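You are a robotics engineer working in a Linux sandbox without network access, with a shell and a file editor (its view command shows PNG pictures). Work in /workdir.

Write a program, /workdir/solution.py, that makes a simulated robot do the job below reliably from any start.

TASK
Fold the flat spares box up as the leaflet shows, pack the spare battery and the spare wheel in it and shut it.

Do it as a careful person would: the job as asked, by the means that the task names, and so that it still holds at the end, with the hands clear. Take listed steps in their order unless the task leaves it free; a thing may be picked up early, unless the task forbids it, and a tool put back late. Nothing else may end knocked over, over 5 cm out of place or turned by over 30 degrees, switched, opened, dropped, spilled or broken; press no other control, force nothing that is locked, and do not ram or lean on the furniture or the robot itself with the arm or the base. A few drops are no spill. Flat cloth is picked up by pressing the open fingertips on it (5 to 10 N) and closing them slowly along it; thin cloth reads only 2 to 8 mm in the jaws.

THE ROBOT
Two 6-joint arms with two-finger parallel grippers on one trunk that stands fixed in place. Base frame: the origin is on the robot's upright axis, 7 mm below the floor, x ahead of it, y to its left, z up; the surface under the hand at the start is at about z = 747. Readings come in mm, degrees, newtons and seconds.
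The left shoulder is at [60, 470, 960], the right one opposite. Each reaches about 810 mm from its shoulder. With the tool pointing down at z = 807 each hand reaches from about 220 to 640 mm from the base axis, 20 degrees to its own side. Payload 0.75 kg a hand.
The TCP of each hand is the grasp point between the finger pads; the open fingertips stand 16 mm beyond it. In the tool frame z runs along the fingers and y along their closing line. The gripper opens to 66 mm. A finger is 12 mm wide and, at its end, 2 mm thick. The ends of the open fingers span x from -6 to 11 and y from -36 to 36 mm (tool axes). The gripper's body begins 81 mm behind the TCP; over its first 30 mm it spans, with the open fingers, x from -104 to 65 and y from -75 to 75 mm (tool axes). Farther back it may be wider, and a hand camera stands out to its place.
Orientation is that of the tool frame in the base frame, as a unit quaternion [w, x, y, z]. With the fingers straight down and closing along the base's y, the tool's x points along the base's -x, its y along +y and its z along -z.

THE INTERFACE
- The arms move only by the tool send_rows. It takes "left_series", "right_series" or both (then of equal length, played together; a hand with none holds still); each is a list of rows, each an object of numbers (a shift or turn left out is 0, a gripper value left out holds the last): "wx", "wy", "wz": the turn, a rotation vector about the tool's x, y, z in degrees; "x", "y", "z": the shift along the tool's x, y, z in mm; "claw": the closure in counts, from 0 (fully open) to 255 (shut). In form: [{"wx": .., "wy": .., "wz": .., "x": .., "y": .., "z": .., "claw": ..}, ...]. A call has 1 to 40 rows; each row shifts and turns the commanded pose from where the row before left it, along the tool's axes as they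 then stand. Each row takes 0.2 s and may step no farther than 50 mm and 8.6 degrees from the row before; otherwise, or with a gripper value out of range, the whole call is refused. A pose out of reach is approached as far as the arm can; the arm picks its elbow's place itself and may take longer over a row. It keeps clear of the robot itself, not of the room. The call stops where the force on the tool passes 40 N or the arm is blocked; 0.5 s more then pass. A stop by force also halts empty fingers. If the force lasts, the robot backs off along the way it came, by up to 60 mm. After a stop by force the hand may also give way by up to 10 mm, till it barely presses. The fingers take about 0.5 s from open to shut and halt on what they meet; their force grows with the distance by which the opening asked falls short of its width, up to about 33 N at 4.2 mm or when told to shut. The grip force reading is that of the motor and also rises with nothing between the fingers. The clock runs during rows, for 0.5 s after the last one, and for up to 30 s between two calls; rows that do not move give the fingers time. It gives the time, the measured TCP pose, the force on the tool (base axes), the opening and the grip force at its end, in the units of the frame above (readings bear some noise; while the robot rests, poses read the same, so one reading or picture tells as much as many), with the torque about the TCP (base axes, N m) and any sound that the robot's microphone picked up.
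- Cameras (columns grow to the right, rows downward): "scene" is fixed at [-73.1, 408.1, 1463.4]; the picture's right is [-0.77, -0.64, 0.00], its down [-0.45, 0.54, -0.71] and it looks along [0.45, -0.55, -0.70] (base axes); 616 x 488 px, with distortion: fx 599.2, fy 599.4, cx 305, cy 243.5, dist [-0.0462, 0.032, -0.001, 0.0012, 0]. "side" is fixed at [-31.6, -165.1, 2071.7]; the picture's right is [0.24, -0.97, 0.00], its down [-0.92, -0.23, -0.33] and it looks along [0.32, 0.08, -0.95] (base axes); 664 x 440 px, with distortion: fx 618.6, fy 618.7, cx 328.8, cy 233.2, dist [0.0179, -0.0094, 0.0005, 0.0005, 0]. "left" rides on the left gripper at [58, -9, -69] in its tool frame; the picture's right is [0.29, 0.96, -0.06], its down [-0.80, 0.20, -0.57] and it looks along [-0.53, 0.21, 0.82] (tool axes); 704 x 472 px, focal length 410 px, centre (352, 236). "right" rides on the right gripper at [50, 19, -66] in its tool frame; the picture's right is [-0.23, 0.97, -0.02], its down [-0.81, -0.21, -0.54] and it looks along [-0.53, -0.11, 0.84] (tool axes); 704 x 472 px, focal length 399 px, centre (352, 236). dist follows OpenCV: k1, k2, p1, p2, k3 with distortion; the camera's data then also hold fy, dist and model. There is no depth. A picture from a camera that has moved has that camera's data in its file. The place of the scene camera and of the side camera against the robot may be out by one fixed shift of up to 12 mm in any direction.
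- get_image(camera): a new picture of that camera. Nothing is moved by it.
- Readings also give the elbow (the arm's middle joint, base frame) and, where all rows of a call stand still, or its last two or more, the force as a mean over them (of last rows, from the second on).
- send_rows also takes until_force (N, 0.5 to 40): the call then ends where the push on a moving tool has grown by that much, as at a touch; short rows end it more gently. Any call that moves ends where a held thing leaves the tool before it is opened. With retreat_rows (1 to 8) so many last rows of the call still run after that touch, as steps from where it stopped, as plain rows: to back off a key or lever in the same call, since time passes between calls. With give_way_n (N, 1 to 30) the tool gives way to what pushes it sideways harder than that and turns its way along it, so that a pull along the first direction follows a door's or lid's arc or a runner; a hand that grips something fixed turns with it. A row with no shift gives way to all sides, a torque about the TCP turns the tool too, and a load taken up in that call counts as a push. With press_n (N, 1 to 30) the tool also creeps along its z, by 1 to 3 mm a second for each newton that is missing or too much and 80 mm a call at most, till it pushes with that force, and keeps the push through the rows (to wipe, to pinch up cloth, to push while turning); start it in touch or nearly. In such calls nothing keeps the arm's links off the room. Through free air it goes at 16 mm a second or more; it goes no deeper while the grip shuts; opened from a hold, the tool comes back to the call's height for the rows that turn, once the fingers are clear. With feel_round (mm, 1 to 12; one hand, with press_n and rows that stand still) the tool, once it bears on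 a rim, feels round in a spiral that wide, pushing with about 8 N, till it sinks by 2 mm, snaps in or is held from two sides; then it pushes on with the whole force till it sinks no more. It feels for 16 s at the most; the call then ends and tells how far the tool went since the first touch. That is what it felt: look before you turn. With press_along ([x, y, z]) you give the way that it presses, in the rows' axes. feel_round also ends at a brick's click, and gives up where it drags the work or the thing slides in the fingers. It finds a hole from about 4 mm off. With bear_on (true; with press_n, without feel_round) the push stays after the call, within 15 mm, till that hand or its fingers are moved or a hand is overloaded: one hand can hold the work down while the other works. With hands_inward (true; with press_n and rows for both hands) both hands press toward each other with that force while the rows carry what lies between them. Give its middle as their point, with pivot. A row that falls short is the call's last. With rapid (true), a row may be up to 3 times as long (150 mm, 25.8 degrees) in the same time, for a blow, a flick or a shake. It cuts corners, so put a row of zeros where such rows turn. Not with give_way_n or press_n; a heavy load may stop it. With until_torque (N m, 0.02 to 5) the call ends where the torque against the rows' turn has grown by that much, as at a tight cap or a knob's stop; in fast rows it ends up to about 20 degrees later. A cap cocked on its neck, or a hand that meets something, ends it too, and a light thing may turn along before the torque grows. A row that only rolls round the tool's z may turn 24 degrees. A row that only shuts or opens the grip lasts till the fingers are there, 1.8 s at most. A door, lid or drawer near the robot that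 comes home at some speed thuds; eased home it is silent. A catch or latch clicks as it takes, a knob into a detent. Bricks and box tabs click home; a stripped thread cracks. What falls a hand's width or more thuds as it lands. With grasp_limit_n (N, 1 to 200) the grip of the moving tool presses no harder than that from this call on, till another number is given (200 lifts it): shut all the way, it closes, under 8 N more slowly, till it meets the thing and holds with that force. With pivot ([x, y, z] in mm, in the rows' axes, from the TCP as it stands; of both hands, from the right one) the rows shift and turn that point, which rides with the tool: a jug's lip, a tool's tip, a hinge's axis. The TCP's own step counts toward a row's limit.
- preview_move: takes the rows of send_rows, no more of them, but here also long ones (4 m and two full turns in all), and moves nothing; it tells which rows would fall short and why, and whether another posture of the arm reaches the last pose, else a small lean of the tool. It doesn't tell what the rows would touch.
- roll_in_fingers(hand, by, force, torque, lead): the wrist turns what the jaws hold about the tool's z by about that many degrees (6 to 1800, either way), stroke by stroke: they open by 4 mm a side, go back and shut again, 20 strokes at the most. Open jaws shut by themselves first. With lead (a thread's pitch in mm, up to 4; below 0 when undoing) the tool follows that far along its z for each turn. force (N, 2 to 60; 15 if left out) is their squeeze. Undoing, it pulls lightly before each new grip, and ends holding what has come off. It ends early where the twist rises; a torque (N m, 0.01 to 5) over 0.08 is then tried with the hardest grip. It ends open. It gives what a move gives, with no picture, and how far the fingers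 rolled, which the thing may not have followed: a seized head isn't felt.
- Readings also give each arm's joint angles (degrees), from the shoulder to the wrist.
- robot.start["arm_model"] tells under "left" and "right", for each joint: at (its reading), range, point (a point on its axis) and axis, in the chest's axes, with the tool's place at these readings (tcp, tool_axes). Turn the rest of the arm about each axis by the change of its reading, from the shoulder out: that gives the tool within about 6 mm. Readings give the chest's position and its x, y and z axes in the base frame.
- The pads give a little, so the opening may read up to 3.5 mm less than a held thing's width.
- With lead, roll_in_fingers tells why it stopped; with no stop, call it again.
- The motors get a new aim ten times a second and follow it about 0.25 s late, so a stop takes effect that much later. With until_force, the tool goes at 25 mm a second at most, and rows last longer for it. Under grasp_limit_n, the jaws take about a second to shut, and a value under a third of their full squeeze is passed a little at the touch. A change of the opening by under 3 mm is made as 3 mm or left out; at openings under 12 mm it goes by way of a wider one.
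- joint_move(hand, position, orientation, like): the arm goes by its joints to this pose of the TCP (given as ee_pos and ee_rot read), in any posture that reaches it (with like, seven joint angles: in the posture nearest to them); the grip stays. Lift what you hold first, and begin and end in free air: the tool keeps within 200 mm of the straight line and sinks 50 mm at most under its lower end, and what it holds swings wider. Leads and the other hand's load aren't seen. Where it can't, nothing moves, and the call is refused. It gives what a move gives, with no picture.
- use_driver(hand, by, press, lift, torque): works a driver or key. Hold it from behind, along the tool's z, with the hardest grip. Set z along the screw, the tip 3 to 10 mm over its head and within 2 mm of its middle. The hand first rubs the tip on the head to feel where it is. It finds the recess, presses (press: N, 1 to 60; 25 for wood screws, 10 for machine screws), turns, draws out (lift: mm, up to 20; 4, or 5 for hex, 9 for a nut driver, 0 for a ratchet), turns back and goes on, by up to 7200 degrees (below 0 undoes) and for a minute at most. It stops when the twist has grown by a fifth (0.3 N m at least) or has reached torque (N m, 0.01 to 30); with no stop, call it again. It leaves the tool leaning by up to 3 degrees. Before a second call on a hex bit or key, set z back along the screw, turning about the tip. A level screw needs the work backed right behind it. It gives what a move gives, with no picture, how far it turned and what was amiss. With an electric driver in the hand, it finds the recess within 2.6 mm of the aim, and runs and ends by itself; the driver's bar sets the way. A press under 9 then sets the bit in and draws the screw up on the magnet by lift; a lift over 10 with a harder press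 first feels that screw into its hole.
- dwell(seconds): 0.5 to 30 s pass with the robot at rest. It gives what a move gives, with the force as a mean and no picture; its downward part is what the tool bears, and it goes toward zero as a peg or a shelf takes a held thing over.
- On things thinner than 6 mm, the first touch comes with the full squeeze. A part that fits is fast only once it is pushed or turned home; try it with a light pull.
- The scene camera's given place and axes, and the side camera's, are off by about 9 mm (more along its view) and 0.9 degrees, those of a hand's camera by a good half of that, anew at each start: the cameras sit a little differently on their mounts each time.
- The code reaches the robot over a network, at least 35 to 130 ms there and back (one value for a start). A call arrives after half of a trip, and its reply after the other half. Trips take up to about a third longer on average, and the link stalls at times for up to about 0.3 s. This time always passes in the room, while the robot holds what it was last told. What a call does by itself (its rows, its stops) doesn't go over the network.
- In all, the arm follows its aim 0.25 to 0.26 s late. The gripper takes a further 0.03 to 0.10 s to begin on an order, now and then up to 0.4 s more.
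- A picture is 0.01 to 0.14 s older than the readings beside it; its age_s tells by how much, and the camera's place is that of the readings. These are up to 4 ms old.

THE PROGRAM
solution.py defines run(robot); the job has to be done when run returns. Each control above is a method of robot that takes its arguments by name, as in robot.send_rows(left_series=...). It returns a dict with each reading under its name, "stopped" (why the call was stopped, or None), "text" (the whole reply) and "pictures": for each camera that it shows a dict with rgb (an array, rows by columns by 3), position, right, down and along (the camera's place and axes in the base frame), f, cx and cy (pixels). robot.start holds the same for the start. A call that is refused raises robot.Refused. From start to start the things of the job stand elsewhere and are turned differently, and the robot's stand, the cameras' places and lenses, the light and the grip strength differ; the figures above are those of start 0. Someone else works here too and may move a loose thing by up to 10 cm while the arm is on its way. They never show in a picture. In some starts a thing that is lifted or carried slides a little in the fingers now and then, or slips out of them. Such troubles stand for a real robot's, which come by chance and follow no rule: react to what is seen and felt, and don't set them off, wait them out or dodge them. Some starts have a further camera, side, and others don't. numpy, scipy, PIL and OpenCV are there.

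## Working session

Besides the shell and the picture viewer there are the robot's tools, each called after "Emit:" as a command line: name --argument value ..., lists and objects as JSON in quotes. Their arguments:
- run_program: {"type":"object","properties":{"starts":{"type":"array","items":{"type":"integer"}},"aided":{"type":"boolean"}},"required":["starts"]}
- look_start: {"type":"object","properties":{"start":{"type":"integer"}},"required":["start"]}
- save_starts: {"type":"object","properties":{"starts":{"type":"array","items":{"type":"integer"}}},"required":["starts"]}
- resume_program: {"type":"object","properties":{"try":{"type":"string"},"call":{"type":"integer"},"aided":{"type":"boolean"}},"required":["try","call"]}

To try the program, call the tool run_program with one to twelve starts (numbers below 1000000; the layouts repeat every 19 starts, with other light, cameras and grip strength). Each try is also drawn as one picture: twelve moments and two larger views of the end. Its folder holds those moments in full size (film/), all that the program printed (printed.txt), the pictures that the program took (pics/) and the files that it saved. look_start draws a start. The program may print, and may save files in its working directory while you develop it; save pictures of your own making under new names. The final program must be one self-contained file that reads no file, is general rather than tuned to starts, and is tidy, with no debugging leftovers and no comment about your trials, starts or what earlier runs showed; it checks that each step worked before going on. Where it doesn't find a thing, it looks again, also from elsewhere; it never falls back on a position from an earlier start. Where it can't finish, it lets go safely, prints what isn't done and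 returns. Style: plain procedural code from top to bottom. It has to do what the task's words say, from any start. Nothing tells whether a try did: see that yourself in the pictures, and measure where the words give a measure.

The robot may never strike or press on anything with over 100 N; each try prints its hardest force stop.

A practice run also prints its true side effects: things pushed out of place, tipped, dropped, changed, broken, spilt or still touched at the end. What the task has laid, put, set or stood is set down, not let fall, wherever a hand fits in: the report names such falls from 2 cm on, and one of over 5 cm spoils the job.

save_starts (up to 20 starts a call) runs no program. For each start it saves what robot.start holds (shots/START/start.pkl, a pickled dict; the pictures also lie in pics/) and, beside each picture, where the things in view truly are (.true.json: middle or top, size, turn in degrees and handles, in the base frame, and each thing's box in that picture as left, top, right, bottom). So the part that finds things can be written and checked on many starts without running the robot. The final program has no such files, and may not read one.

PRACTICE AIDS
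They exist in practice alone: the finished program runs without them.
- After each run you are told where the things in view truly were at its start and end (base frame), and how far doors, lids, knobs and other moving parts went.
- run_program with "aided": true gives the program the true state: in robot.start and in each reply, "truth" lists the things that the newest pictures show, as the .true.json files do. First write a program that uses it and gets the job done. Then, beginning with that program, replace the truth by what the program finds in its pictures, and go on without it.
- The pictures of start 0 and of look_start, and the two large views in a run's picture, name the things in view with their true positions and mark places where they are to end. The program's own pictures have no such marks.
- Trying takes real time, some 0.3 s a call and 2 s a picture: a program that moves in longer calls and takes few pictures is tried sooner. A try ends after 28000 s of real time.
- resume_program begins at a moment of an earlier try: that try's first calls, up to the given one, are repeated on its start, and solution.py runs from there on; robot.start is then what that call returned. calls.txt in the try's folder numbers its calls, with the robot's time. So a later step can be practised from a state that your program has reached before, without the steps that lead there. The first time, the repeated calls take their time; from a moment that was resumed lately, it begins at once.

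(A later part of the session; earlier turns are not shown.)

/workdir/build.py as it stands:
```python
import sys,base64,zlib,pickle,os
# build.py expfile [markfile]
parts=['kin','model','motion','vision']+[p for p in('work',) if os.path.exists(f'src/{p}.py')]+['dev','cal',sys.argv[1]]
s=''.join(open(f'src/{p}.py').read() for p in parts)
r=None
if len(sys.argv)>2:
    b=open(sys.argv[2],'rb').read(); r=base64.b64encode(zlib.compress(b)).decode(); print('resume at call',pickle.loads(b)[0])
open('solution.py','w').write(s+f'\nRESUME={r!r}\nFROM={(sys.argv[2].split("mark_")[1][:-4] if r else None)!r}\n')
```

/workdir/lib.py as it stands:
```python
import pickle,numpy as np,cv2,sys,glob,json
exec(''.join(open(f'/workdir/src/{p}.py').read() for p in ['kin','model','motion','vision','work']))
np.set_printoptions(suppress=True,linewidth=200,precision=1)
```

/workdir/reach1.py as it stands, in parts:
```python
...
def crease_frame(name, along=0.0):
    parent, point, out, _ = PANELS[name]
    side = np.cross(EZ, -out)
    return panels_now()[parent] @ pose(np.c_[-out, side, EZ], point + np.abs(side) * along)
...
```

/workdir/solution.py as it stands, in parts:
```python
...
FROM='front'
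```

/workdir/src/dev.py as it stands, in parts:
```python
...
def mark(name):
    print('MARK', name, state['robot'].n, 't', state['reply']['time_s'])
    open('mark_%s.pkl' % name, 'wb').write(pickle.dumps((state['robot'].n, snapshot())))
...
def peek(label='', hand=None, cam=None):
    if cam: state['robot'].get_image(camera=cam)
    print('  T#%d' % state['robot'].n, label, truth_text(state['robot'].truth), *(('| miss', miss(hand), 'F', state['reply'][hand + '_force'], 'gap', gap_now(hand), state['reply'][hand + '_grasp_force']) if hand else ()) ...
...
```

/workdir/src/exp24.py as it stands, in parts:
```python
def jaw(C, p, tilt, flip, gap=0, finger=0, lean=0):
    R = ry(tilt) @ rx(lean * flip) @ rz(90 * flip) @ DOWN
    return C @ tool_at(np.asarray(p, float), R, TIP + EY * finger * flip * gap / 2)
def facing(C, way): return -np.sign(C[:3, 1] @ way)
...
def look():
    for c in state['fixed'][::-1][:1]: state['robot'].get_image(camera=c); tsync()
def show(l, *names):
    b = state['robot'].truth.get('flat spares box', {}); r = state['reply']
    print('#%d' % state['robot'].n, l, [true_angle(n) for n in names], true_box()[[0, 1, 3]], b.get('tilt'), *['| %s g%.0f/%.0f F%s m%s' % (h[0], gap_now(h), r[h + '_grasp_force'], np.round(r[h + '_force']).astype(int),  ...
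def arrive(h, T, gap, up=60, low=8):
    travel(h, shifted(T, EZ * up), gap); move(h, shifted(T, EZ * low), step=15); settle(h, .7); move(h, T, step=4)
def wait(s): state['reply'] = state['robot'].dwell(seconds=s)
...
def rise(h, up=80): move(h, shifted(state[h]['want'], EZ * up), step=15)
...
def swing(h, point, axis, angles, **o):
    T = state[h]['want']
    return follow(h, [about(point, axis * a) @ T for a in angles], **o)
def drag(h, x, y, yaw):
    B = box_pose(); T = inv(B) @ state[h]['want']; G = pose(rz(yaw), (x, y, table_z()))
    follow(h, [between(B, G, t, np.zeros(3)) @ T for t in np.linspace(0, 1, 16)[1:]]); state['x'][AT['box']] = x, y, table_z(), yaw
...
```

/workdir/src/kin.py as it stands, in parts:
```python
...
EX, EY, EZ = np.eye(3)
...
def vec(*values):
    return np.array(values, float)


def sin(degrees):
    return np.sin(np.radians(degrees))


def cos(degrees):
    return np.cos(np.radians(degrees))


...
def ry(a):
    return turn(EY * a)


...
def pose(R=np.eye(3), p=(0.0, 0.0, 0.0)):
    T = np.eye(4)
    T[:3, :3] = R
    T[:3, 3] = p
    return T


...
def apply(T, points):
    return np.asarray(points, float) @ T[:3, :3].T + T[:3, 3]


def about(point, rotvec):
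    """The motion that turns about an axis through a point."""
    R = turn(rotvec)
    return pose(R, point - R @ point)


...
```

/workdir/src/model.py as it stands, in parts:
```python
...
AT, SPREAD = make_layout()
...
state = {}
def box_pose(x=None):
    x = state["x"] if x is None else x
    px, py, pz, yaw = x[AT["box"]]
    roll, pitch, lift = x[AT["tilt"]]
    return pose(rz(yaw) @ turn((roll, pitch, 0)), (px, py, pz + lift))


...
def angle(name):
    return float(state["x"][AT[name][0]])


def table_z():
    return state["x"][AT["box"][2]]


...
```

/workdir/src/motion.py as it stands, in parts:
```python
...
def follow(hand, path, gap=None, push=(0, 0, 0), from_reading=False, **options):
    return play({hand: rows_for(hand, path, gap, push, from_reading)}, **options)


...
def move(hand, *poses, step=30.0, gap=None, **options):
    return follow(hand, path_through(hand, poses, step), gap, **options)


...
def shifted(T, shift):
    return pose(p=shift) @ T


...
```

```bash
cd /workdir && for f in 19 21 23; do echo "#### exp$f"; cat src/exp$f.py | grep -v '^$' | head -120; done | cut -c1-260 | awk '!seen[$0]++'
```

```text
#### exp19
def jaw(C, p, tilt, flip, gap, finger, lean=0):
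    R = ry(tilt) @ rx(lean * flip) @ rz(90 * flip) @ DOWN
    return C @ tool_at(np.asarray(p, float), R, TIP + EY * finger * flip * gap / 2)
def facing(C, way): return -np.sign(C[:3, 1] @ way)
def tsync():
    sync()
    for n in CREASES:
        a = true_angle(n)
        if a is not None: state['x'][AT[n]] = a
def look(): state['robot'].get_image(camera='scene'); tsync()
def show(h, name, flip, l):
    tsync(); C = crease_frame(name); T = inv(C) @ tool_now(h); g = gap_now(h)
    b = state['robot'].truth.get('flat spares box', {})
    print('#%d' % state['robot'].n, l, 'ang', true_angle(name), 'A', apply(T, TIP - EY * flip * g / 2)[::2], 'B', apply(T, TIP + EY * flip * g / 2)[::2], 'g', g, state['reply'][h + '_grasp_force'], (np.array(state['reply'][h + '_force']) @ C[:3, :3]).round(), 
def arrive(h, T, gap, up=60, low=8):
    move(h, shifted(T, EZ * up), gap=gap); move(h, shifted(T, EZ * low), step=15); settle(h, .7); move(h, T, step=3)
def pinch_ear(h, side):
    name = side + ' back ear'; look()
    out = box_pose()[:3, :3] @ PANELS[side + ' side'][2]
    C = crease_frame(name, -5 * PANELS[side + ' side'][2][0]); flip = facing(C, out)
    P = lambda t, g: jaw(C, (6.5, 0, 1.5), t, flip, g, -1)
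    arrive(h, P(-2.6, 66), 66); follow(h, [P(-2.6, 66)], push=-EZ * 10); show(h, name, flip, 'down')
    follow(h, [P(-2.6, 64)] + [P(-2.6, 62)] * 4, 50, -EZ * 10, grasp_limit_n=6); show(h, name, flip, 'shut')
    for ts in np.linspace(0, 52, 15).reshape(3, 5):
        follow(h, [P(t, 60.5) for t in ts], 50, -EZ * 10); show(h, name, flip, 'tilt %d' % ts[-1])
    follow(h, [P(52, 66)] * 2, 66, grasp_limit_n=200)
    move(h, shifted(P(52, 66), EZ * 15), shifted(P(0, 66), EZ * 60), step=12); show(h, name, flip, 'off')
def tilt_by_ear(h, side):
    name = side + ' side'; look()
    e = angle(side + ' back ear')
    C = crease_frame(name, -93 - 28 * cos(e)); flip = facing(C, -EY)
    P = lambda t, z=0: jaw(C @ pose(ry(t)), (-24.6, 0, 3.5 + z), 0, flip, 0, 0)
    arrive(h, P(0), 60); show(h, name, flip, 'down')
    follow(h, [P(0)] * 5, 0, grasp_limit_n=22); show(h, name, flip, 'shut')
    for ts in np.linspace(0, 56, 17)[1:].reshape(4, 4):
        follow(h, [P(t) for t in ts], 0, -EZ * 3); show(h, name, flip, 'tilt %d ear %s' % (ts[-1], true_angle(side + ' back ear')))
    follow(h, [P(t) for t in (50, 44, 38, 32)], 0); show(h, name, flip, 'back')
    follow(h, [P(32, 2), P(32, 5), P(32, 8)], 56, grasp_limit_n=200)
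    move(h, P(32, 40), P(0, 70), step=12); show(h, name, flip, 'off ear %s' % true_angle(side + ' back ear'))
def fork(h, name, W, along, top=48, t0=-8):
    look(); th0 = angle(name)
    C = crease_frame(name, along); flip = facing(C, -EY)
    d = min(21, W * sin(th0) - 1)
    def gap(f): return d * cos(f) / sin(f) + 3 / sin(f) - 0.1 * d
    def P(th, t, g, out=0): return jaw(C, ry(th) @ vec(-W, 0, -1.5) + ry(t) @ vec(0.1 * d - out, 0, -d), t, flip, g, 1)
    f0 = th0 - t0; g0 = gap(f0)
    arrive(h, P(th0, t0, g0 + 14, 7), g0 + 14); show(h, name, flip, 'down d %.0f' % d)
    follow(h, [P(th0, t0, g0)] * 3, 0, grasp_limit_n=9); show(h, name, flip, 'shut')
    for ks, n in zip(np.linspace(0, 1, 17)[1:].reshape(4, 4), (9, 12, 20, 28)):
        ts = t0 + (top - t0) * np.minimum(ks * 1.3, 1); fs = np.interp(ks, [0, 0.3, 1], [f0, f0 + 6, 84])
        follow(h, [P(f + t, t, gap(f)) for f, t in zip(fs, ts)], 0, -EZ * 3, grasp_limit_n=n); show(h, name, flip, 'fork %d' % (fs[-1] + ts[-1]))
    follow(h, [P(t + 88, t, 3) for t in np.arange(top, -1, -8)], 0); show(h, name, flip, 'back')
    follow(h, [P(88, 0, 3)] * 2, 40, grasp_limit_n=200); move(h, shifted(state[h]['want'], EZ * 50)); show(h, name, flip, 'off')
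def overfold(h, name, W, along, top=52, D=14, last=8):
    a = min(W - 5, 58 - W * cos(th0))
    P = lambda t, g: jaw(C, (a, 0, 1.5 + 1.5 * sin(t)), t, flip, g, -1)
    def gap(th, t): return a * cos(t) + W * cos(th - t) + 1.5 - 0.1 * (W * sin(th - t) - a * sin(t))
    arrive(h, P(0, 66), 66, 70); follow(h, [P(0, 66)], push=-EZ * D); show(h, name, flip, 'down a %.0f' % a)
    follow(h, [P(0, gap(th0, 0))] * 2, gap(th0, 0), -EZ * D); show(h, name, flip, 'near')
    for ks in np.linspace(0, 1, 13)[1:].reshape(4, 3):
        ths, ts = th0 + (top + 83 - th0) * ks, top * ks
        follow(h, [P(t, gap(th, t)) for th, t in zip(ths, ts)], gap(ths, ts) - 3, -EZ * D); show(h, name, flip, 'tilt %d' % ths[-1])
    for g in (22, 16, last):
        follow(h, [P(top, g + 3), P(top, g)], max(g - 6, 0), -EZ * D); show(h, name, flip, 'close %d' % g)
    follow(h, [P(top, g) for g in (20, 35, 50, 66, 66)], (20, 35, 50, 66, 66), -EZ * D * .7); show(h, name, flip, 'open')
    move(h, shifted(P(top, 66), EZ * 20), shifted(P(0, 66), EZ * 70), step=15); show(h, name, flip, 'off')
def main():
    h = 'right'
    for side in ('near', 'far'):
        fork(h, side + ' side', 48, 0); overfold(h, side + ' side', 48, 0)
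    peek('end', cam='scene'); mark('sides')
#### exp21
def jaw(C, p, tilt, flip, gap=0, finger=0, lean=0):
def look():
    for c in state['fixed'][::-1][:1]: state['robot'].get_image(camera=c); tsync()
def show(l, *names):
    b = state['robot'].truth.get('flat spares box', {}); r = state['reply']
    print('#%d' % state['robot'].n, l, [true_angle(n) for n in names], true_box()[[0, 1, 3]], b.get('tilt'), *['| %s g%.0f/%.0f F%s m%s' % (h[0], gap_now(h), r[h + '_grasp_force'], np.round(r[h + '_force']).astype(int), miss(h).round().astype(int)) for h in HA
    travel(h, shifted(T, EZ * up), gap); move(h, shifted(T, EZ * low), step=15); settle(h, .7); move(h, T, step=4)
def wait(s): state['reply'] = state['robot'].dwell(seconds=s)
def hold(h, p, n=14, lean=20, yaw=-90):
    R = box_pose()[:3, :3] @ leaning(h, lean, yaw)
    T = tool_at(apply(box_pose(), (*p, CARD)), R, TIP + 5 * EX * np.clip(-R[2, 0] * 20, -1, 1))
    arrive(h, T, 0, 80); follow(h, [T] * 2, push=-EZ * n)
def rise(h, up=80): move(h, shifted(state[h]['want'], EZ * up), step=15)
def let_go(h, up=60, gap=40):
    follow(h, [state[h]['want']] * 2, gap); rise(h, up)
def grip_wall(h, name, along, r=18, lean=0, camera=None):
    C = crease_frame(name, along); camera = -MIRROR[h] * EY if camera is None else camera
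    T = jaw(C, (0, 0, r), 0, facing(C, camera), lean=lean)
    arrive(h, T, 40, 70, 38); follow(h, [T] * 3, 0)
def swing(h, point, axis, angles, **o):
    T = state[h]['want']
    return follow(h, [about(point, axis * a) @ T for a in angles], **o)
def drag(h, x, y, yaw):
    B = box_pose(); T = inv(B) @ state[h]['want']; G = pose(rz(yaw), (x, y, table_z()))
    follow(h, [between(B, G, t, np.zeros(3)) @ T for t in np.linspace(0, 1, 16)[1:]]); state['x'][AT['box']] = x, y, table_z(), yaw
def ear_in(h, name, top=140):
    look()
    C = crease_frame(name); s = np.sign(PANELS[name][1][0])
    up = C[:3, 1] * np.sign(C[2, 1]); out = C[:3, :3] @ ry(angle(name)) @ -EX
    R = np.c_[out, np.cross(-up, out), -up]
    T = tool_at(C[:3, 3] + out * 31 + up * 1, R)
    arrive(h, T, 36, 60, 28); follow(h, [T] * 3, 0); show('grip', name)
    swing(h, C[:3, 3], C[:3, 1], np.linspace(0, top - angle(name), 20)[1:]); wait(5); show('in', name)
    swing(h, C[:3, 3], C[:3, 1], np.linspace(0, 85 - top, 8)[1:]); let_go(h, gap=30); show('off', name)
def tip(h, name, top):
    C = crease_frame(name)
    for k in range(3): swing(h, C[:3, 3], -C[:3, 1], np.linspace(0, top / 3, 5)[1:]); show('tip', name)
    wait(8); swing(h, C[:3, 3], C[:3, 1], np.linspace(0, top * .4, 5)[1:]); show('back', name)
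    rise(HANDS[h == 'left'])
    swing(h, C[:3, 3], C[:3, 1], np.linspace(0, top * .6, 7)[1:]); let_go(h); show('off', name)
def roll_front(h='left'):
    look(); C = crease_frame('front'); flip = facing(C, -EX); th0 = angle('front'); N = ('front', 'rim', 'inner', 'near side', 'far side', 'near front ear', 'far front ear')
    P = lambda p, t, g=0: jaw(C, p, t, flip, g, -1)
    arrive(h, P((-125, 0, 5), -40), 0, 60)
    move(h, P(ry(th0) @ vec(-96, 0, -14), -40), step=8); show('under', *N)
    for ths in np.linspace(th0, 90, 13)[1:].reshape(2, 6):
        gs = np.interp(ths, [35, 80], [0, 58])
        follow(h, [P(ry(th) @ vec(-90, 0, np.interp(th, [th0, 50], [-14, -3])), np.interp(th, [th0, 90], [-40, -25]), g) for th, g in zip(ths, gs)], gs); show('up %d' % ths[-1], *N)
    for ss in np.linspace(0, 96, 19)[1:].reshape(6, 3):
        follow(h, [P(vec(np.interp(s, [30, 70], [0, -9]), 0, 48) + ry(s) @ vec(-3, 0, 42), -25, 58) for s in ss]); show('over %d' % ss[-1], *N)
    for s, t, x in ((110, -25, -8), (125, -25, -6), (140, -18, -4), (155, -10, -3), (168, -4, -2), (178, 0, -1)):
        p = vec(6.7 + x, 0, 48) + ry(s) @ vec(-1.5, 0, 35); g = (p[0] + 1.5 - x) / cos(t)
        move(h, P(p, t, g), gap=g, step=5, push=C[:3, :3] @ ry(s) @ EX * 8 * (0, 0, 1)); show('down %d' % s, *N)
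    follow(h, [state[h]['want']] * 4, 0); show('squeeze', *N)
    state['robot'].get_image(camera='left')
    let_go(h); show('off', *N)
    if FROM == 'sides':
        state['robot'].get_image(camera='scene'); T = dict(state['robot'].truth)
        for name, x in (('spare wheel', 330), ('spare battery', 440)):
            t = T[name]
            R = rz((t['yaw'] + 90) % 180 - 90 if 'batt' in name else 0) @ DOWN
            carry('left', tool_at(vec(*t['centre'][:2], table_z() + 4), R), tool_at(vec(x, 280, table_z() + 4), DOWN))
        look(); grip_wall('right', 'near side', -40); drag('right', 345, 10, 0); let_go('right'); look()
        hold('right', (0, -60), 10)
        ear_in('left', 'near front ear'); ear_in('left', 'far front ear'); rise('right')
        look(); mark('ears')
    if FROM in ('sides', 'ears'):
        grip_wall('right', 'near side', -65, lean=10); hold('left', (0, 115), 12, 30, 90); tip('right', 'front', 28)
        look(); mark('tipped')
    hold('right', (0, -50), 18); roll_front(); rise('right'); peek('end', cam='scene'); mark('front')
#### exp23
def fork(h, name, W, along, top, camera, push=3, names=None):
    look(); th0 = angle(name); N = names or (name,)
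    C = crease_frame(name, along); flip = facing(C, camera)
    d = min(21, apply(C, ry(th0) @ vec(-W, 0, 0))[2] - table_z() - 2.5)
    f0 = 33; t0 = th0 - f0; g0 = gap(f0)
    arrive(h, shifted(P(th0, t0, g0 + 24), C[:3, 0] * (-14, -14, 0)), g0 + 24); show('down d %.0f' % d, *N)
    follow(h, [P(th0, t0, g0)] * 3, 0, grasp_limit_n=9); show('shut', *N)
    for ks, n in zip(np.linspace(0, 1, 17)[1:].reshape(4, 4), (12, 16, 20, 28)):
        ts = t0 + (top - 84 - t0) * np.minimum(ks * 1.3, 1); fs = np.interp(ks, [0, 0.3, 1], [f0, f0 + 6, 84])
        follow(h, [P(f + t, t, gap(f)) for f, t in zip(fs, ts)], 0, -EZ * push, grasp_limit_n=n); show('fork %d' % (fs[-1] + ts[-1]), *N)
def spot(f, r, i, d=40, off=3, y=0): return ry(f) @ (-48 * EX + ry(r) @ (-6.7 * EX + ry(i) @ vec(-d, y, -off)))
def lift_front(h, along):
    C = crease_frame('front', along); flip = facing(C, -EX)
    P = lambda f, phi: jaw(C, spot(f, 5, phi - f - 5, 25, 0), phi - 88, flip)
    for a in ((30, 118), (50, 120), (70, 120), (88, 120)): move(h, P(*a), step=6); show('lift %s' % (a,), *N)
    wait(3)
    move(h, P(70, 112), P(52, 98), step=8); show('back', *N)
    follow(h, [state[h]['want']] * 2, 30, grasp_limit_n=200); move(h, state[h]['want'] @ pose(p=-EZ * 40)); show('off', *N)
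N = ('front', 'rim', 'inner', 'near side', 'far side', 'near front ear', 'far front ear')
    look(); C = crease_frame('front'); flip = facing(C, -EX)
    a0 = vec(angle('front'), angle('rim'), angle('inner'))
    arrive(h, P(spot(*a0) - 15 * EX, -25, 56), 56, 35); show('behind', *N)
    move(h, P(spot(*a0), -25, 56), step=8)
    for a, g in (((70, 6, 60), 56), ((88, 12, 78), 50), ((89, 30, 80), 49)):
        move(h, P(spot(*a), -25, g), gap=g, step=7); show('to %s' % (a,), *N)
    for a, t in (((89, 45, 82), -20), ((89, 58, 84), -12), ((89, 65, 90), -4)):
        p = spot(*a, 40, 1.5); g = (p[0] + 2) / cos(t)
        move(h, P(p, t, g), gap=0, step=5, push=-EZ * 5, grasp_limit_n=8); show('to %s' % (a,), *N)
    follow(h, [jaw(C, (3.3, 0, 9), 0, flip)] * 4, 0, grasp_limit_n=25); show('squeeze', *N)
    wait(3); show('wait', *N)
def seat():
    move('left', about(apply(C, (3, 0, 12)), box_pose()[:3, 1] * 15) @ state['left']['want'], step=6, grasp_limit_n=8); show('light', *N)
    rise('right', 90)
    R = box_pose()[:3, :3] @ ry(-15) @ leaning('right', 25, -90)
    T = tool_at(apply(box_pose(), (-72, 96.6 - 5, 54)), R)
    arrive('right', T, 0, 30); show('there', *N)
    for n in (10, 18, 26): follow('right', [T] * 5, 0, -EZ * n); show('press %d' % n, *N)
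    wait(4); show('wait', *N)
    follow('left', [state['left']['want']] * 8, 0, grasp_limit_n=20); show('squeeze', *N)
    follow('left', [state['left']['want']] * 2, 50, grasp_limit_n=200); show('open', *N)
    rise('right', 40); show('off', *N)
def flatten(h, name, along, W, top, secs):
    C = crease_frame(name, along); R = box_pose()[:3, :3] @ leaning(h, 15, -90)
    P = lambda th: tool_at(apply(C, ry(th) @ vec(10 - W, 0, -3)), R)
    arrive(h, P(angle(name) - 25), 0, 60)
    follow(h, [P(t) for t in np.linspace(angle(name) - 25, 135, 9)]); show('135', name)
    for t, n in ((145, 6), (152, 9), (top, 12)):
        follow(h, [P(t)] * 2, push=-EZ * n); show(str(t), name, name[:-4] + 'front ear', name[:-4] + 'back ear')
    wait(secs); show('held', name)
    follow(h, [P(t) for t in np.linspace(top, 65, 9)]); rise(h, 50); show('off', name, name[:-4] + 'front ear', name[:-4] + 'back ear')
    h = 'left'; look(); C = crease_frame('front'); flip = facing(C, -EX)
    follow(h, [state[h]['want']] * 2, 27)
    move(h, jaw(C, (11, 0, 3), 0, flip), step=4); show('deep', *N)
    follow(h, [jaw(C, (3.3, 0, 4), 0, flip)] * 4, 0); show('squeeze', *N); print([k for k in state['reply']], state['reply'].get('sound'))
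    for k in range(4):
        if gap_now(h) > 10: wait(4); show('wait', *N)
    let_go(h, 70, 30); show('off', *N); mark('caught')
    T = tool_at(apply(C, (5, 0, 52)), box_pose()[:3, :3] @ leaning(h, 5, 0))
    arrive(h, T, 0, 25)
    for n in (10, 18, 26, 32): follow(h, [T] * 8, 0, -EZ * n); show('press %d' % n, *N)
    wait(8); show('wait', *N)
    rise(h, 40); show('off', *N); wait(20); show('wait', *N)
```

```bash
cd /workdir && ls runs | tail -8; ls runs/049_start10 runs/049_start10/film; cat runs/049_start10/out.txt | tail -40
```

```text
042_start10
043_start10
044_start10
045_start10
046_start10
047_start10
048_start10
049_start10
runs/049_start10:
calls.txt
film
film.png
log.pkl
mark_backears.pkl
moves.pkl
out.txt
pics
printed.txt
solution.py

runs/049_start10/film:
00_630s.png
01_630s.png
02_682s.png
03_682s.png
04_682s.png
05_719s.png
06_719s.png
07_758s.png
08_758s.png
09_758s.png
10_776s.png
11_776s.png
#350 grip [6.7] [343.6  13.4  -0.9] 0 | l g9/21 F[ 2 -1 10] m[-1 -1 -1] | r g2/22 F[4 6 7] m[ 2 -1 -1]
#352 in [149.6] [341.6  12.2  -1.1] 1 | l g9/20 F[ 0 -4 11] m[-3 -2 -1] | r g2/21 F[-2 -5  0] m[1 2 1]
#355 off [84.6] [341.2  12.2  -1.2] 0 | l g9/21 F[ 1 -2 11] m[-3 -2 -1] | r g30/0 F[-1 -1 -6] m[ 0 -1  1]
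#364 grip [9.2] [341.2  12.2  -1.2] 0 | l g9/21 F[ 1 -2 12] m[-3 -2 -1] | r g2/21 F[-1  0  3] m[2 2 0]
#366 in [150.6] [341.6  12.6  -0.9] 0 | l g9/21 F[ 0 -2 14] m[-2 -2 -1] | r g2/21 F[-12 -15   2] m[ 4 -1  0]
#369 off [85.3] [341.6  13.2  -0.9] 0 | l g9/21 F[ 0 -2 13] m[-2 -2 -1] | r g30/0 F[-1 -1 -6] m[ 4  2 -1]
#373 moved [] [347.6 132.2   0.2] 0 | l g9/21 F[ 7 -8 -4] m[ 0 -2 -1] | r g30/0 F[7 9 0] m[ 3  0 -1]
MARK backears 373 t 756.3
#374 lifted [-2.2, -1.1] [346.8 135.2   0. ] 10 | l g9/21 F[ 8 -7  1] m[ 0 -1  0] | r g30/0 F[ 8  9 -1] m[ 3  0 -1]
   #377 right hand out of reach, approached as far as the arm can: row 2 (row 2: the arm would mee
   #378 right hand out of reach, approached as far as the arm can: row 2 (row 2: the arm would mee
#378 down d 21 [0.4] [346.8 135.2   0. ] 10 | l g9/21 F[ 6 -6  1] m[ 0 -1  0] | r g60/0 F[0 1 4] m[0 0 0]
   #379 right hand out of reach, approached as far as the arm can: row 1 (row 1: the arm would mee
#379 shut [0.4] [346.8 135.2   0. ] 10 | l g9/21 F[ 8 -7  1] m[ 0 -1  0] | r g47/0 F[ 0 -4  2] m[0 0 0]
   #380 right hand out of reach, approached as far as the arm can: row 1 (row 1: the arm would mee
#380 fork 24 [0.4] [346.8 135.4   0.1] 10 | l g9/21 F[ 7 -5  0] m[ 0 -1  0] | r g25/0 F[-2 -3  4] m[0 0 0]
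#381 fork 57 [0.4] [346.8 135.4   0.1] 10 | l g9/21 F[ 7 -5  0] m[ 0 -1  0] | r g0/3 F[ -5 -10   0] m[1 6 3]
#382 fork 92 [0.4] [346.8 135.6   0.1] 10 | l g9/21 F[ 6 -6  0] m[ 0 -1  0] | r g0/4 F[-7 -9  1] m[1 6 3]
#383 fork 110 [0.4] [346.8 135.6   0.1] 10 | l g9/21 F[ 8 -7  1] m[0 0 0] | r g0/4 F[ -8 -10   2] m[0 5 3]
#386 off [0.4] [346.8 135.8   0. ] 10 | l g9/21 F[ 6 -5  1] m[0 0 0] | r g30/0 F[ 1 -1 -6] m[-2  6  2]
Traceback (most recent call last):
  File "solution.py", line 748, in run
    main()
    ~~~~^^
  File "solution.py", line 910, in main
    fork('right', 'far wing', 39.6, -10, 110, -EY, 0); off_fork('right', 'far wing', 39.6, -10, 110, -EY)
    ~~~~^^^^^^^^^^^^^^^^^^^^^^^^^^^^^^^^^^^^^^^^^^^^^
  File "solution.py", line 848, in fork
    arrive(h, shifted(P(th0, t0, g0 + 24), C[:3, 0] * (-14, -14, 0)), g0 + 24); show('down d %.0f' % d, *N)
    ~~~~~~^^^^^^^^^^^^^^^^^^^^^^^^^^^^^^^^^^^^^^^^^^^^^^^^^^^^^^^^^^^^^^^^^^^^
  File "solution.py", line 807, in arrive
    travel(h, shifted(T, EZ * up), gap); move(h, shifted(T, EZ * low), step=15); settle(h, .7); move(h, T, step=4)
    ~~~~~~^^^^^^^^^^^^^^^^^^^^^^^^^^^^^
  File "solution.py", line 375, in travel
    raise RuntimeError("the %s hand cannot reach its work" % hand)
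RuntimeError: the right hand cannot reach its work
```

View /workdir/start0/pics/000_scene.png

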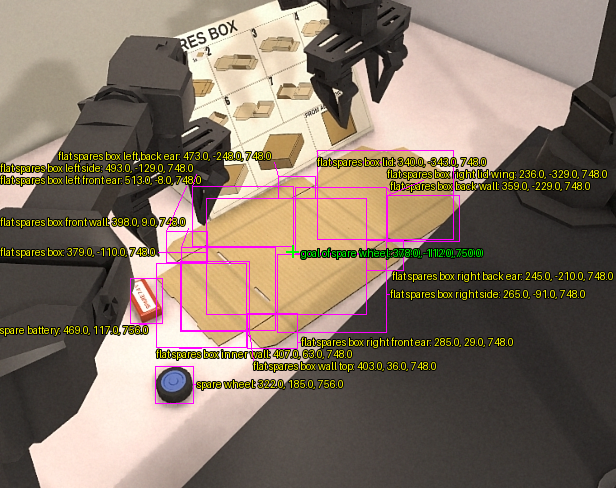

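View /workdir/runs/049_start10/film.png

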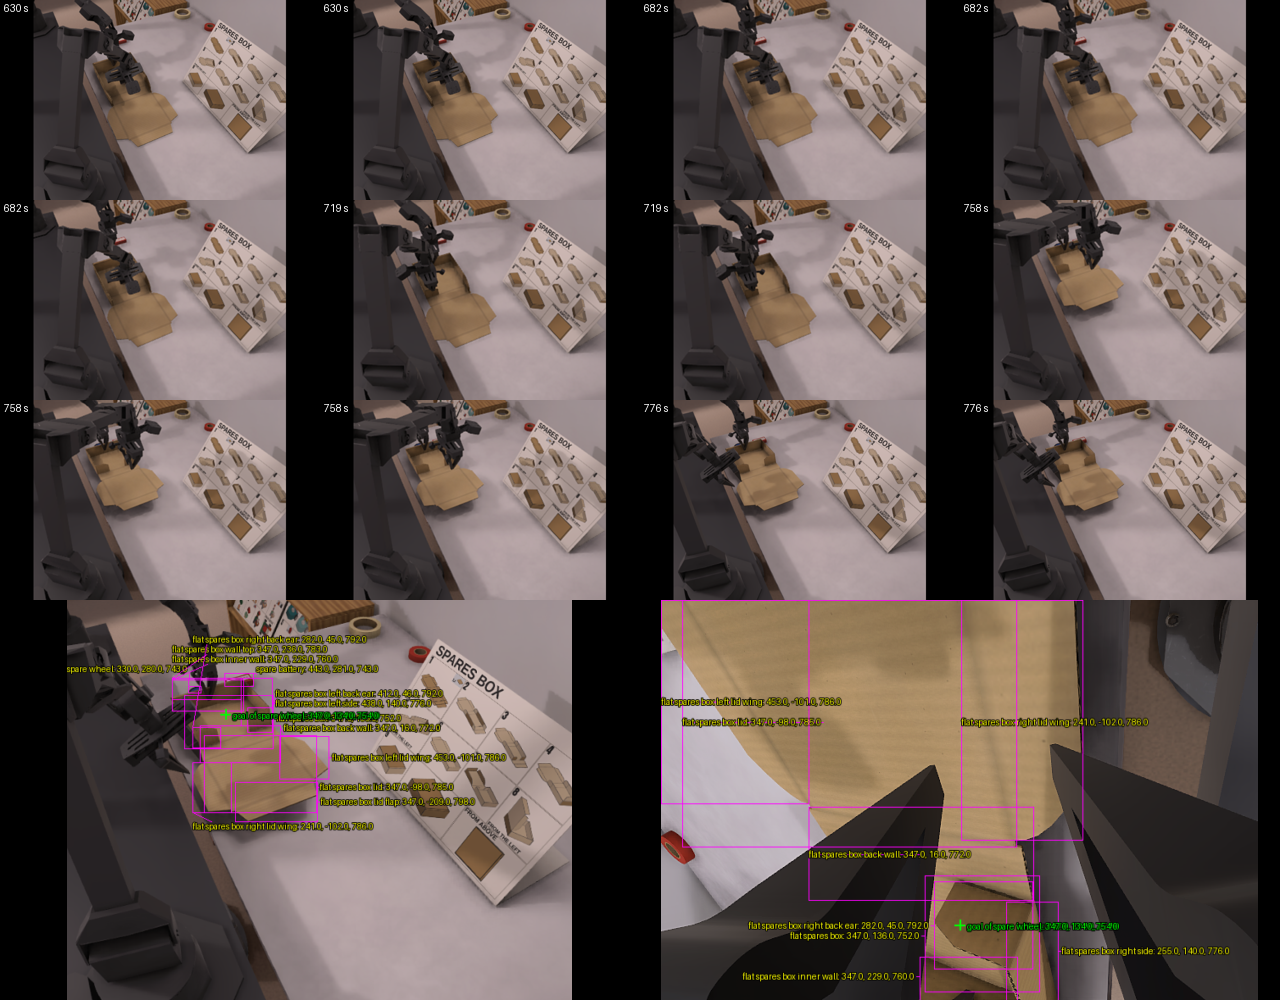

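```bash
cd /workdir && cat reach1.py; cat plat.py | head -40; cat runs/049_start10/printed.txt | tail -20; cat shots/0/pics/000_scene.true.json | head -c 3000
```

```text
from lib import *
state['x']=np.zeros(len(SPREAD))
def setbox(x,y,yaw=0,**ang):
    state['x'][AT['box']]=x,y,742,yaw
    for k,v in ang.items(): state['x'][AT[k.replace('_',' ')]]=v
def crease_frame(name, along=0.0):
    parent, point, out, _ = PANELS[name]
    side = np.cross(EZ, -out)
    return panels_now()[parent] @ pose(np.c_[-out, side, EZ], point + np.abs(side) * along)
def ear_ok(h,name,sg):
    C = crease_frame(name)
    up = C[:3, 1] * np.sign(C[2, 1]); out = C[:3, :3] @ -EX
    R = np.c_[out, np.cross(-up, out), -up]@rz(0 if sg>0 else 180)
    T = tool_at(C[:3, 3] + out * 31 + up * 1, R)
    return all(reachable(h,shifted(about(C[:3,3],C[:3,1]*a)@T,EZ*dz)) for a in range(0,141,10) for dz in ((0,60) if a in(0,80) else (0,)))
for name in ('near front ear','far front ear','near back ear','far back ear'):
  for h in HANDS:
    for sg in (1,-1):
      o=[]
      for x in (320,340,360,380):
        ys=[y for y in range(-300,300,10) if (setbox(x,y,near_side=80,far_side=80) or ear_ok(h,name,sg))]
        o.append((x,ys[0],ys[-1]) if ys else None)
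      print(name,h,sg,o)
import pickle,numpy as np,cv2
exec(''.join(open(f'src/{p}.py').read() for p in ['kin','model','motion','vision']))
o=[]
for s in (15,16,12):
    S=pickle.load(open(f'shots/{s}/start.pkl','rb'));v=S['pictures']['scene'];im=v['rgb'].copy()
    im=((im/255.)**.6*255).astype(np.uint8)
    for x,z,c in((200,833,(255,0,0)),(200,783,(0,255,0))):
        for y in range(-610,611,20):
            cv2.circle(im,tuple(project(v,given_camera(v),vec(x,y,z)).round().astype(int)),1,c,-1)
    o.append(im)
cv2.imwrite('pics/a.png',np.hstack(o)[...,::-1])
{"time_s": 0.0, "things": [{"name": "flat spares box", "centre": [379.0, -110.0, 748.0], "size": [183.0, 193.0, 3.0], "yaw": 171.0, "tilt": 0, "foot_top_z": [747.0, 750.0], "box": [206, 198, 366, 314]}, {"name": "spare battery", "centre": [469.0, 117.0, 756.0], "size": [70.0, 34.0, 19.0], "yaw": -18.0, "tilt": 0, "foot_top_z": [747.0, 766.0], "box": [130, 278, 162, 323]}, {"name": "flat spares box inside", "top": [378.0, -112.0, 750.0], "size": [156.0, 156.0], "yaw": 171.0}, {"name": "spare wheel", "centre": [322.0, 185.0, 756.0], "size": [48.0, 48.0, 19.0], "yaw": -71.0, "tilt": 0, "foot_top_z": [747.0, 766.0], "box": [155, 366, 193, 403]}, {"name": "flat spares box inner wall", "centre": [407.0, 63.0, 748.0], "handles": [[410.0, 78.0, 748.0]], "moves": "turns", "axis": [0.99, -0.16, 0.0], "pivot": [403.0, 39.0, 748.0], "now": 0.0, "shut_open": [90.0, 0.0], "box": [156, 263, 246, 347]}, {"name": "flat spares box right front ear", "centre": [285.0, 29.0, 748.0], "handles": [[292.0, 51.0, 748.0]], "moves": "turns", "axis": [0.99, -0.16, 0.0], "pivot": [279.0, 1.0, 748.0], "now": -0.0, "shut_open": [90.0, 0.0], "box": [247, 313, 297, 348]}, {"name": "flat spares box wall top", "centre": [403.0, 36.0, 748.0], "moves":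 "turns", "axis": [0.99, -0.16, 0.0], "pivot": [402.0, 32.0, 748.0], "now": -0.0, "shut_open": [90.0, 0.0], "box": [180, 261, 249, 331]}, {"name": "flat spares box front wall", "centre": [398.0, 9.0, 748.0], "moves": "turns", "axis": [0.99, -0.16, 0.0], "pivot": [394.0, -15.0, 748.0], "now": -0.0, "shut_open": [90.0, 0.0], "box": [181, 247, 275, 330]}, {"name": "flat spares box right side", "centre": [265.0, -91.0, 748.0], "moves": "turns", "axis": [0.16, 0.99, 0.0], "pivot": [288.0, -95.0, 748.0], "now": 0.0, "shut_open": [90.0, 0.0], "box": [277, 254, 386, 332]}, {"name": "flat spares box right back ear", "centre": [245.0, -210.0, 748.0], "handles": [[246.0, -231.0, 748.0]], "moves": "turns", "axis": [-0.99, 0.16, 0.0], "pivot": [249.0, -183.0, 748.0], "now": 0.0, "shut_open": [90.0, 0.0], "box": [366, 240, 403, 270]}, {"name": "flat spares box left front ear", "centre": [513.0, -8.0, 748.0], "handles": [[507.0, 16.0, 748.0]], "moves": "turns", "axis": [0.99, -0.16, 0.0], "pivot": [509.0, -37.0, 748.0], "now": -0.0, "shut_open": [90.0, 0.0], "box": [166, 231, 207, 262]}, {"name": "flat spares box back wall", "centre": [359.0, -229.0, 748.0], "moves": "turns", "axis": [-0.99, 0.16, 0.0], "pivot": [363.0, -206.0, 748.0], "now": -0.0, "shut_open": [90.0, 0.0], "box": [295, 187, 386, 253]}, {"name": "flat spares box right lid wing", "centre": [236.0, -329.0, 748.0], "handles": [[221.0, -338.0, 748.0]], "moves": "turns", "axis": [0.16, 0.99, 0.0], "pivot": [255.0, -329.0, 748.0], "now": 0.0, "shut_open": [90.0, 0.0], "box": [387, 195, 459, 241]}, {"name": "flat spares box left side", "centre": [493.0, -129.0, 748.0], "moves": "turns", "axis": [-0.16, -0.99, 0.0], "pivot": [469.0, -125.0, 748.0], "now": 0.0, "shut_open": [90.0, 0.0], "box":
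```

```bash
cd /workdir && head -24 runs/044_start10/out.txt | cut -c1-170
python3 - <<'E'
s=open('src/exp24.py').read()
keep=s[:s.index('def fork(')]
open('src/prim.py','w').write(keep)
b=open('build.py').read().replace("['dev','cal',sys.argv[1]]","['dev','cal','prim',sys.argv[1]]")
open('build.py','w').write(b)
E
cat > src/exp25.py <<'E'
def fork(h, name, W, along, top, camera, push=3, lean=0, flat=0, secs=0, names=None):
    look(); th0 = angle(name); N = names or (name,)
    C = crease_frame(name, along); flip = facing(C, camera)
    d = min(21 if th0 < 40 else 14, apply(C, ry(th0) @ vec(-W, 0, 0))[2] - table_z() - 2.5)
    def gap(f): return d * cos(f) / sin(f) + 3 / sin(f) - 0.1 * d
    def P(th, t, g): return jaw(C, ry(th) @ vec(-W, 0, -1.5) + ry(t) @ vec(0.1 * d, 0, -d), t, flip, g, 1, lean)
    f0 = max(33, th0); t0 = th0 - f0; g0 = gap(f0)
    arrive(h, shifted(P(th0, t0, g0 + 24), C[:3, 0] * (-14, -14, 0)), g0 + 24); show('down d %.0f' % d, *N)
    follow(h, [P(th0, t0, g0)] * 3, 0, grasp_limit_n=9); show('shut', *N)
    for ks, n in zip(np.linspace(0, 1, 17)[1:].reshape(4, 4), (12, 16, 20, 28)):
        ts = t0 + (top - 84 - t0) * np.minimum(ks * 1.3, 1); fs = np.interp(ks, [0, 0.3, 1], [f0, f0 + 6, 84])
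        follow(h, [P(f + t, t, gap(f)) for f, t in zip(fs, ts)], 0, -EZ * push, grasp_limit_n=n); show('fork %d' % (fs[-1] + ts[-1]), *N)
    if flat:
        Q = lambda th, t, g: jaw(C, ry(th) @ vec(d - W, 0, -2), t, flip, g, 1, lean)
        t1 = top - 84
        A = [(top, t1 - 3, 6), (top + 2, t1 - 10, 12), (top + 6, t1 - 17, 18), (top + 10, t1 - 24, 24), (top + 14, t1 - 31, 30), (150, t1 - 38, 30)]
        follow(h, [Q(*a) for a in A], [a[2] for a in A], -EZ * 10, grasp_limit_n=200); show('150', *N)
        follow(h, [Q(154, 5, 30), Q(flat, 0, 30)], 30, -EZ * 15); show('flat', *N)
        wait(secs); show('held', *N)
        follow(h, [Q(th, 0, 30) for th in np.linspace(flat, 80, 8)[1:]]); rise(h, 50); show('off', *N)
        return
    if secs: wait(secs)
    swing(h, C[:3, 3], -C[:3, 1], np.linspace(0, top * .45, 7)[1:])
    follow(h, [state[h]['want']] * 2, 30, grasp_limit_n=200); move(h, state[h]['want'] @ pose(p=-EZ * 45)); show('off', *N)
def main():
    if FROM == 'backears':
        drag('left', 345, 10, 0); look()
        C = crease_frame('front'); swing('left', C[:3, 3], -C[:3, 1], np.linspace(0, 18, 8)[1:], push=-EZ * 8); show('lifted', 'back', 'lid')
        B = about(C[:3, 3], -C[:3, 1] * 17) @ box_pose()
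        state['x'][AT['tilt']] = -17, 0, B[2, 3] - table_z()
        fork('right', 'far wing', 39.6, -10, 105, -EY, 0, 18, names=('far wing', 'lid', 'back'))
        fork('right', 'near wing', 39.6, -10, 105, -EY, 0, 10, names=('near wing', 'lid', 'back'))
        fork('right', 'flap', 39.4, 0, 120, -EX, 0, secs=5, names=('flap', 'lid', 'back'))
        swing('left', C[:3, 3], C[:3, 1], np.linspace(0, 18, 8)[1:], push=-EZ * 10); state['x'][AT['tilt']] = 0; look(); mark('forked')
    for n in ('near wing', 'far wing'): fork('right', n, 39.6, -10, 130, -EY, 3, 0, 158, 6)
    peek('end', cam='scene'); mark('wings')
E
python3 build.py exp25 runs/049_start10/mark_backears.pkl
```

```text
grip 51.5 12.4
grip 33.5 14.0
MARK moved 227 t 466.2
#239 135 [125.9] [346.2  11.8  -0.6] 0 | l g0/16 F[-1  0 14] m[1 0 0] | r g0/16 F[ -9 -10   3] m[-4  2  2]
#240 145 [136.2, -2.9, -2.3] [346.2  11.8  -0.6] 0 | l g0/17 F[ 0  0 14] m[1 0 0] | r g0/16 F[-10 -10  10] m[-8  0 -1]
#241 152 [141.5, -12.7, -13.5] [346.2  11.8  -0.6] 0 | l g0/16 F[-1  0 15] m[1 0 0] | r g0/16 F[-8 -9 17] m[-8  1  1]
#242 158 [147.0, -27.3, -28.2] [346.2  11.8  -0.6] 0 | l g0/17 F[ 0  0 14] m[1 0 0] | r g0/16 F[-10 -11  22] m[-9  1  2]
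#243 held [156.3] [346.4  11.8  -0.5] 0 | l g0/16 F[ 0  0 16] m[1 0 0] | r g0/16 F[-5 -4 14] m[-6  1 -2]
#245 off [92.0, -32.4, -32.4] [346.4  11.8  -0.5] 0 | l g0/16 F[-1  1 16] m[1 0 0] | r g0/16 F[ 0 -2 -6] m[0 0 0]
#253 135 [124.9] [345.8  12.   -0.6] 0 | l g0/17 F[-1  1 16] m[0 0 0] | r g0/16 F[14 10  1] m[ 7 -3  5]
#254 145 [135.2, -1.6, -1.0] [345.8  12.   -0.6] 0 | l g0/16 F[ 0  1 15] m[0 0 0] | r g0/16 F[13 10  2] m[ 6 -3  5]
#255 152 [140.0, -9.2, -9.4] [345.8  12.   -0.6] 0 | l g0/16 F[ 0 -1 14] m[0 0 0] | r g0/16 F[ 8  4 14] m[ 8 -3  5]
#256 158 [145.8, -24.4, -25.6] [345.8  12.   -0.6] 0 | l g0/17 F[-1  0 14] m[0 0 0] | r g0/16 F[ 7  2 19] m[ 8 -3  6]
#257 held [158.8] [345.6  12.   -0.8] 0 | l g0/17 F[-1  1 15] m[0 0 0] | r g0/16 F[ 8  5 12] m[ 4 -3 -2]
#259 off [93.2, -38.1, -38.1] [345.6  12.   -0.8] 0 | l g0/16 F[-1  1 17] m[0 1 0] | r g0/16 F[ 0  0 -6] m[ 1  0 -1]
MARK flat 261 t 531.3
#278 grip [-32.8] [344.4  13.6  -0.3] 0 | l g2/22 F[1 2 5] m[0 0 0] | r g0/16 F[-2 -4 14] m[-1  1  1]
#280 in [140.1] [344.4  13.6  -0.3] 0 | l g2/21 F[-1  5  7] m[1 0 0] | r g0/16 F[-3 -3 14] m[-1  1  1]
#283 off [81.7] [344.4  13.6  -0.3] 0 | l g30/0 F[ 0  1 -7] m[ 1 -2 -2] | r g0/16 F[-2 -3 14] m[0 1 1]
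#290 grip [-37.8] [344.4  13.6  -0.3] 0 | l g2/21 F[-1  1  3] m[ 1 -1 -1] | r g0/16 F[-2 -3 15] m[-1  1  1]
#292 in [139.5] [343.8  13.8   0. ] 0 | l g2/21 F[-9 12  3] m[1 1 0] | r g0/17 F[-2 -3 13] m[-1  1  0]
#295 off [81.3] [343.8  13.8   0. ] 0 | l g30/0 F[ 0  0 -7] m[ 1 -1  0] | r g0/17 F[-3 -3 14] m[-1  1  0]
#312 tip [8.6] [340.8  14.6  -0.1] 9 | l g0/17 F[-2  0 14] m[0 0 1] | r g2/21 F[ -3 -10  -1] m[-1 -2 -2]
#313 tip [17.4] [340.8  18.    0. ] 17 | l g0/16 F[-2  0 15] m[0 0 1] | r g2/21 F[ -7 -14   1] m[-1 -3 -3]
resume at call 373
```

Emit:
resume_program --try "049_start10" --call 373 --aided true

```text
start 10: the program ran to its end; ended at 891 s after 82 calls; force stops 1, the hardest at 40 N; side effects: pit box front is still touched; pit box inner is still touched; picture: runs/050_start10/film.png
truly, at the start (base frame, mm): flat spares box middle [390.0, -187.0, 735.0], turned 179.0 degrees; spare battery middle [449.0, 105.0, 743.0], turned -31.0 degrees; flat spares box inside top [390.0, -189.0, 737.0], turned 179.0 degrees; spare wheel middle [343.0, 54.0, 743.0], turned -85.0 degrees; flat spares box right side middle [274.0, -185.0, 735.0], turned to 0.0 degrees (shut 90.0, open 0.0); flat spares box right front ear middle [276.0, -63.0, 735.0], turned to -0.0 degrees (shut 90.0, open 0.0); flat spares box front wall middle [392.0, -66.0, 735.0], turned to -0.0 degrees (shut 90.0, open 0.0); flat spares box wall top middle [392.0, -39.0, 735.0], turned to -0.0 degrees (shut 90.0, open 0.0); flat spares box right back ear middle [272.0, -305.0, 735.0], turned to 0.0 degrees (shut 90.0, open 0.0); flat spares box back wall middle [388.0, -308.0, 735.0], turned to -0.0 degrees (shut 90.0, open 0.0); flat spares box inner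 wall middle [392.0, -12.0, 735.0], turned to 0.0 degrees (shut 90.0, open 0.0); flat spares box left side middle [505.0, -189.0, 735.0], turned to 0.0 degrees (shut 90.0, open 0.0); flat spares box left front ear middle [507.0, -66.0, 735.0], turned to -0.0 degrees (shut 90.0, open 0.0); flat spares box left back ear middle [503.0, -309.0, 735.0], turned to 0.0 degrees (shut 90.0, open 0.0); flat spares box right lid wing middle [280.0, -425.0, 735.0], turned to 0.0 degrees (shut 90.0, open 0.0); flat spares box lid middle [386.0, -423.0, 735.0], turned to 0.0 degrees (shut 90.0, open 0.0)
truly, at the end (base frame, mm): flat spares box middle [342.0, 16.0, 736.0], turned 179.0 degrees; spare battery middle [443.0, 281.0, 743.0], turned 0.0 degrees; flat spares box inside top [342.0, 15.0, 737.0], turned 179.0 degrees; spare wheel middle [330.0, 280.0, 743.0], turned -83.0 degrees; flat spares box front wall middle [343.0, 113.0, 760.0], turned to 89.7 degrees (shut 90.0, open 0.0); flat spares box inner wall middle [343.0, 107.0, 760.0], turned to 89.0 degrees (shut 90.0, open 0.0); flat spares box wall top middle [343.0, 110.0, 783.0], turned to 91.6 degrees (shut 90.0, open 0.0); flat spares box left lid wing middle [432.0, -224.0, 753.0], turned to 70.8 degrees (shut 90.0, open 0.0); flat spares box left side middle [433.0, 15.0, 760.0], turned to 89.5 degrees (shut 90.0, open 0.0); flat spares box right side middle [250.0, 18.0, 760.0], turned to 89.6 degrees (shut 90.0, open 0.0); flat spares box lid middle [339.0, -220.0, 735.0], turned to -0.0 degrees (shut 90.0, open 0.0); flat spares box left back ear middle [405.0, -80.0, 760.0], turned to 85.3 degrees (shut 90.0, open 0.0); flat spares box lid flap middle [337.0, -318.0, 754.0], turned to 68.8 degrees (shut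 90.0, open 0.0); flat spares box back wall middle [340.0, -104.0, 735.0], turned to 0.0 degrees (shut 90.0, open 0.0); flat spares box right back ear middle [276.0, -78.0, 760.0], turned to 84.6 degrees (shut 90.0, open 0.0); flat spares box right lid wing middle [245.0, -222.0, 753.0], turned to 68.7 degrees (shut 90.0, open 0.0)
truly, parts that move: flat spares box right side turns from 90 (shut) to 0 (open) degrees: 0 at the start, 0 to 89.7 on the way, 89.6 at the end; flat spares box right front ear turns from 90 (shut) to 0 (open) degrees: -0 at the start, -0 to -0 on the way, -0 at the end; flat spares box front wall turns from 90 (shut) to 0 (open) degrees: -0 at the start, -0 to 90.4 on the way, 89.7 at the end; flat spares box wall top turns from 90 (shut) to 0 (open) degrees: -0 at the start, -0 to 91.7 on the way, 91.6 at the end; flat spares box right back ear turns from 90 (shut) to 0 (open) degrees: 0 at the start, 0 to 149.6 on the way, 84.6 at the end; flat spares box back wall turns from 90 (shut) to 0 (open) degrees: -0 at the start, -4.2 to -0 on the way, 0 at the end; flat spares box inner wall turns from 90 (shut) to 0 (open) degrees: 0 at the start, 0 to 89 on the way, 89 at the end; flat spares box left side turns from 90 (shut) to 0 (open) degrees: 0 at the start, 0 to 89.5 on the way, 89.5 at the end
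```

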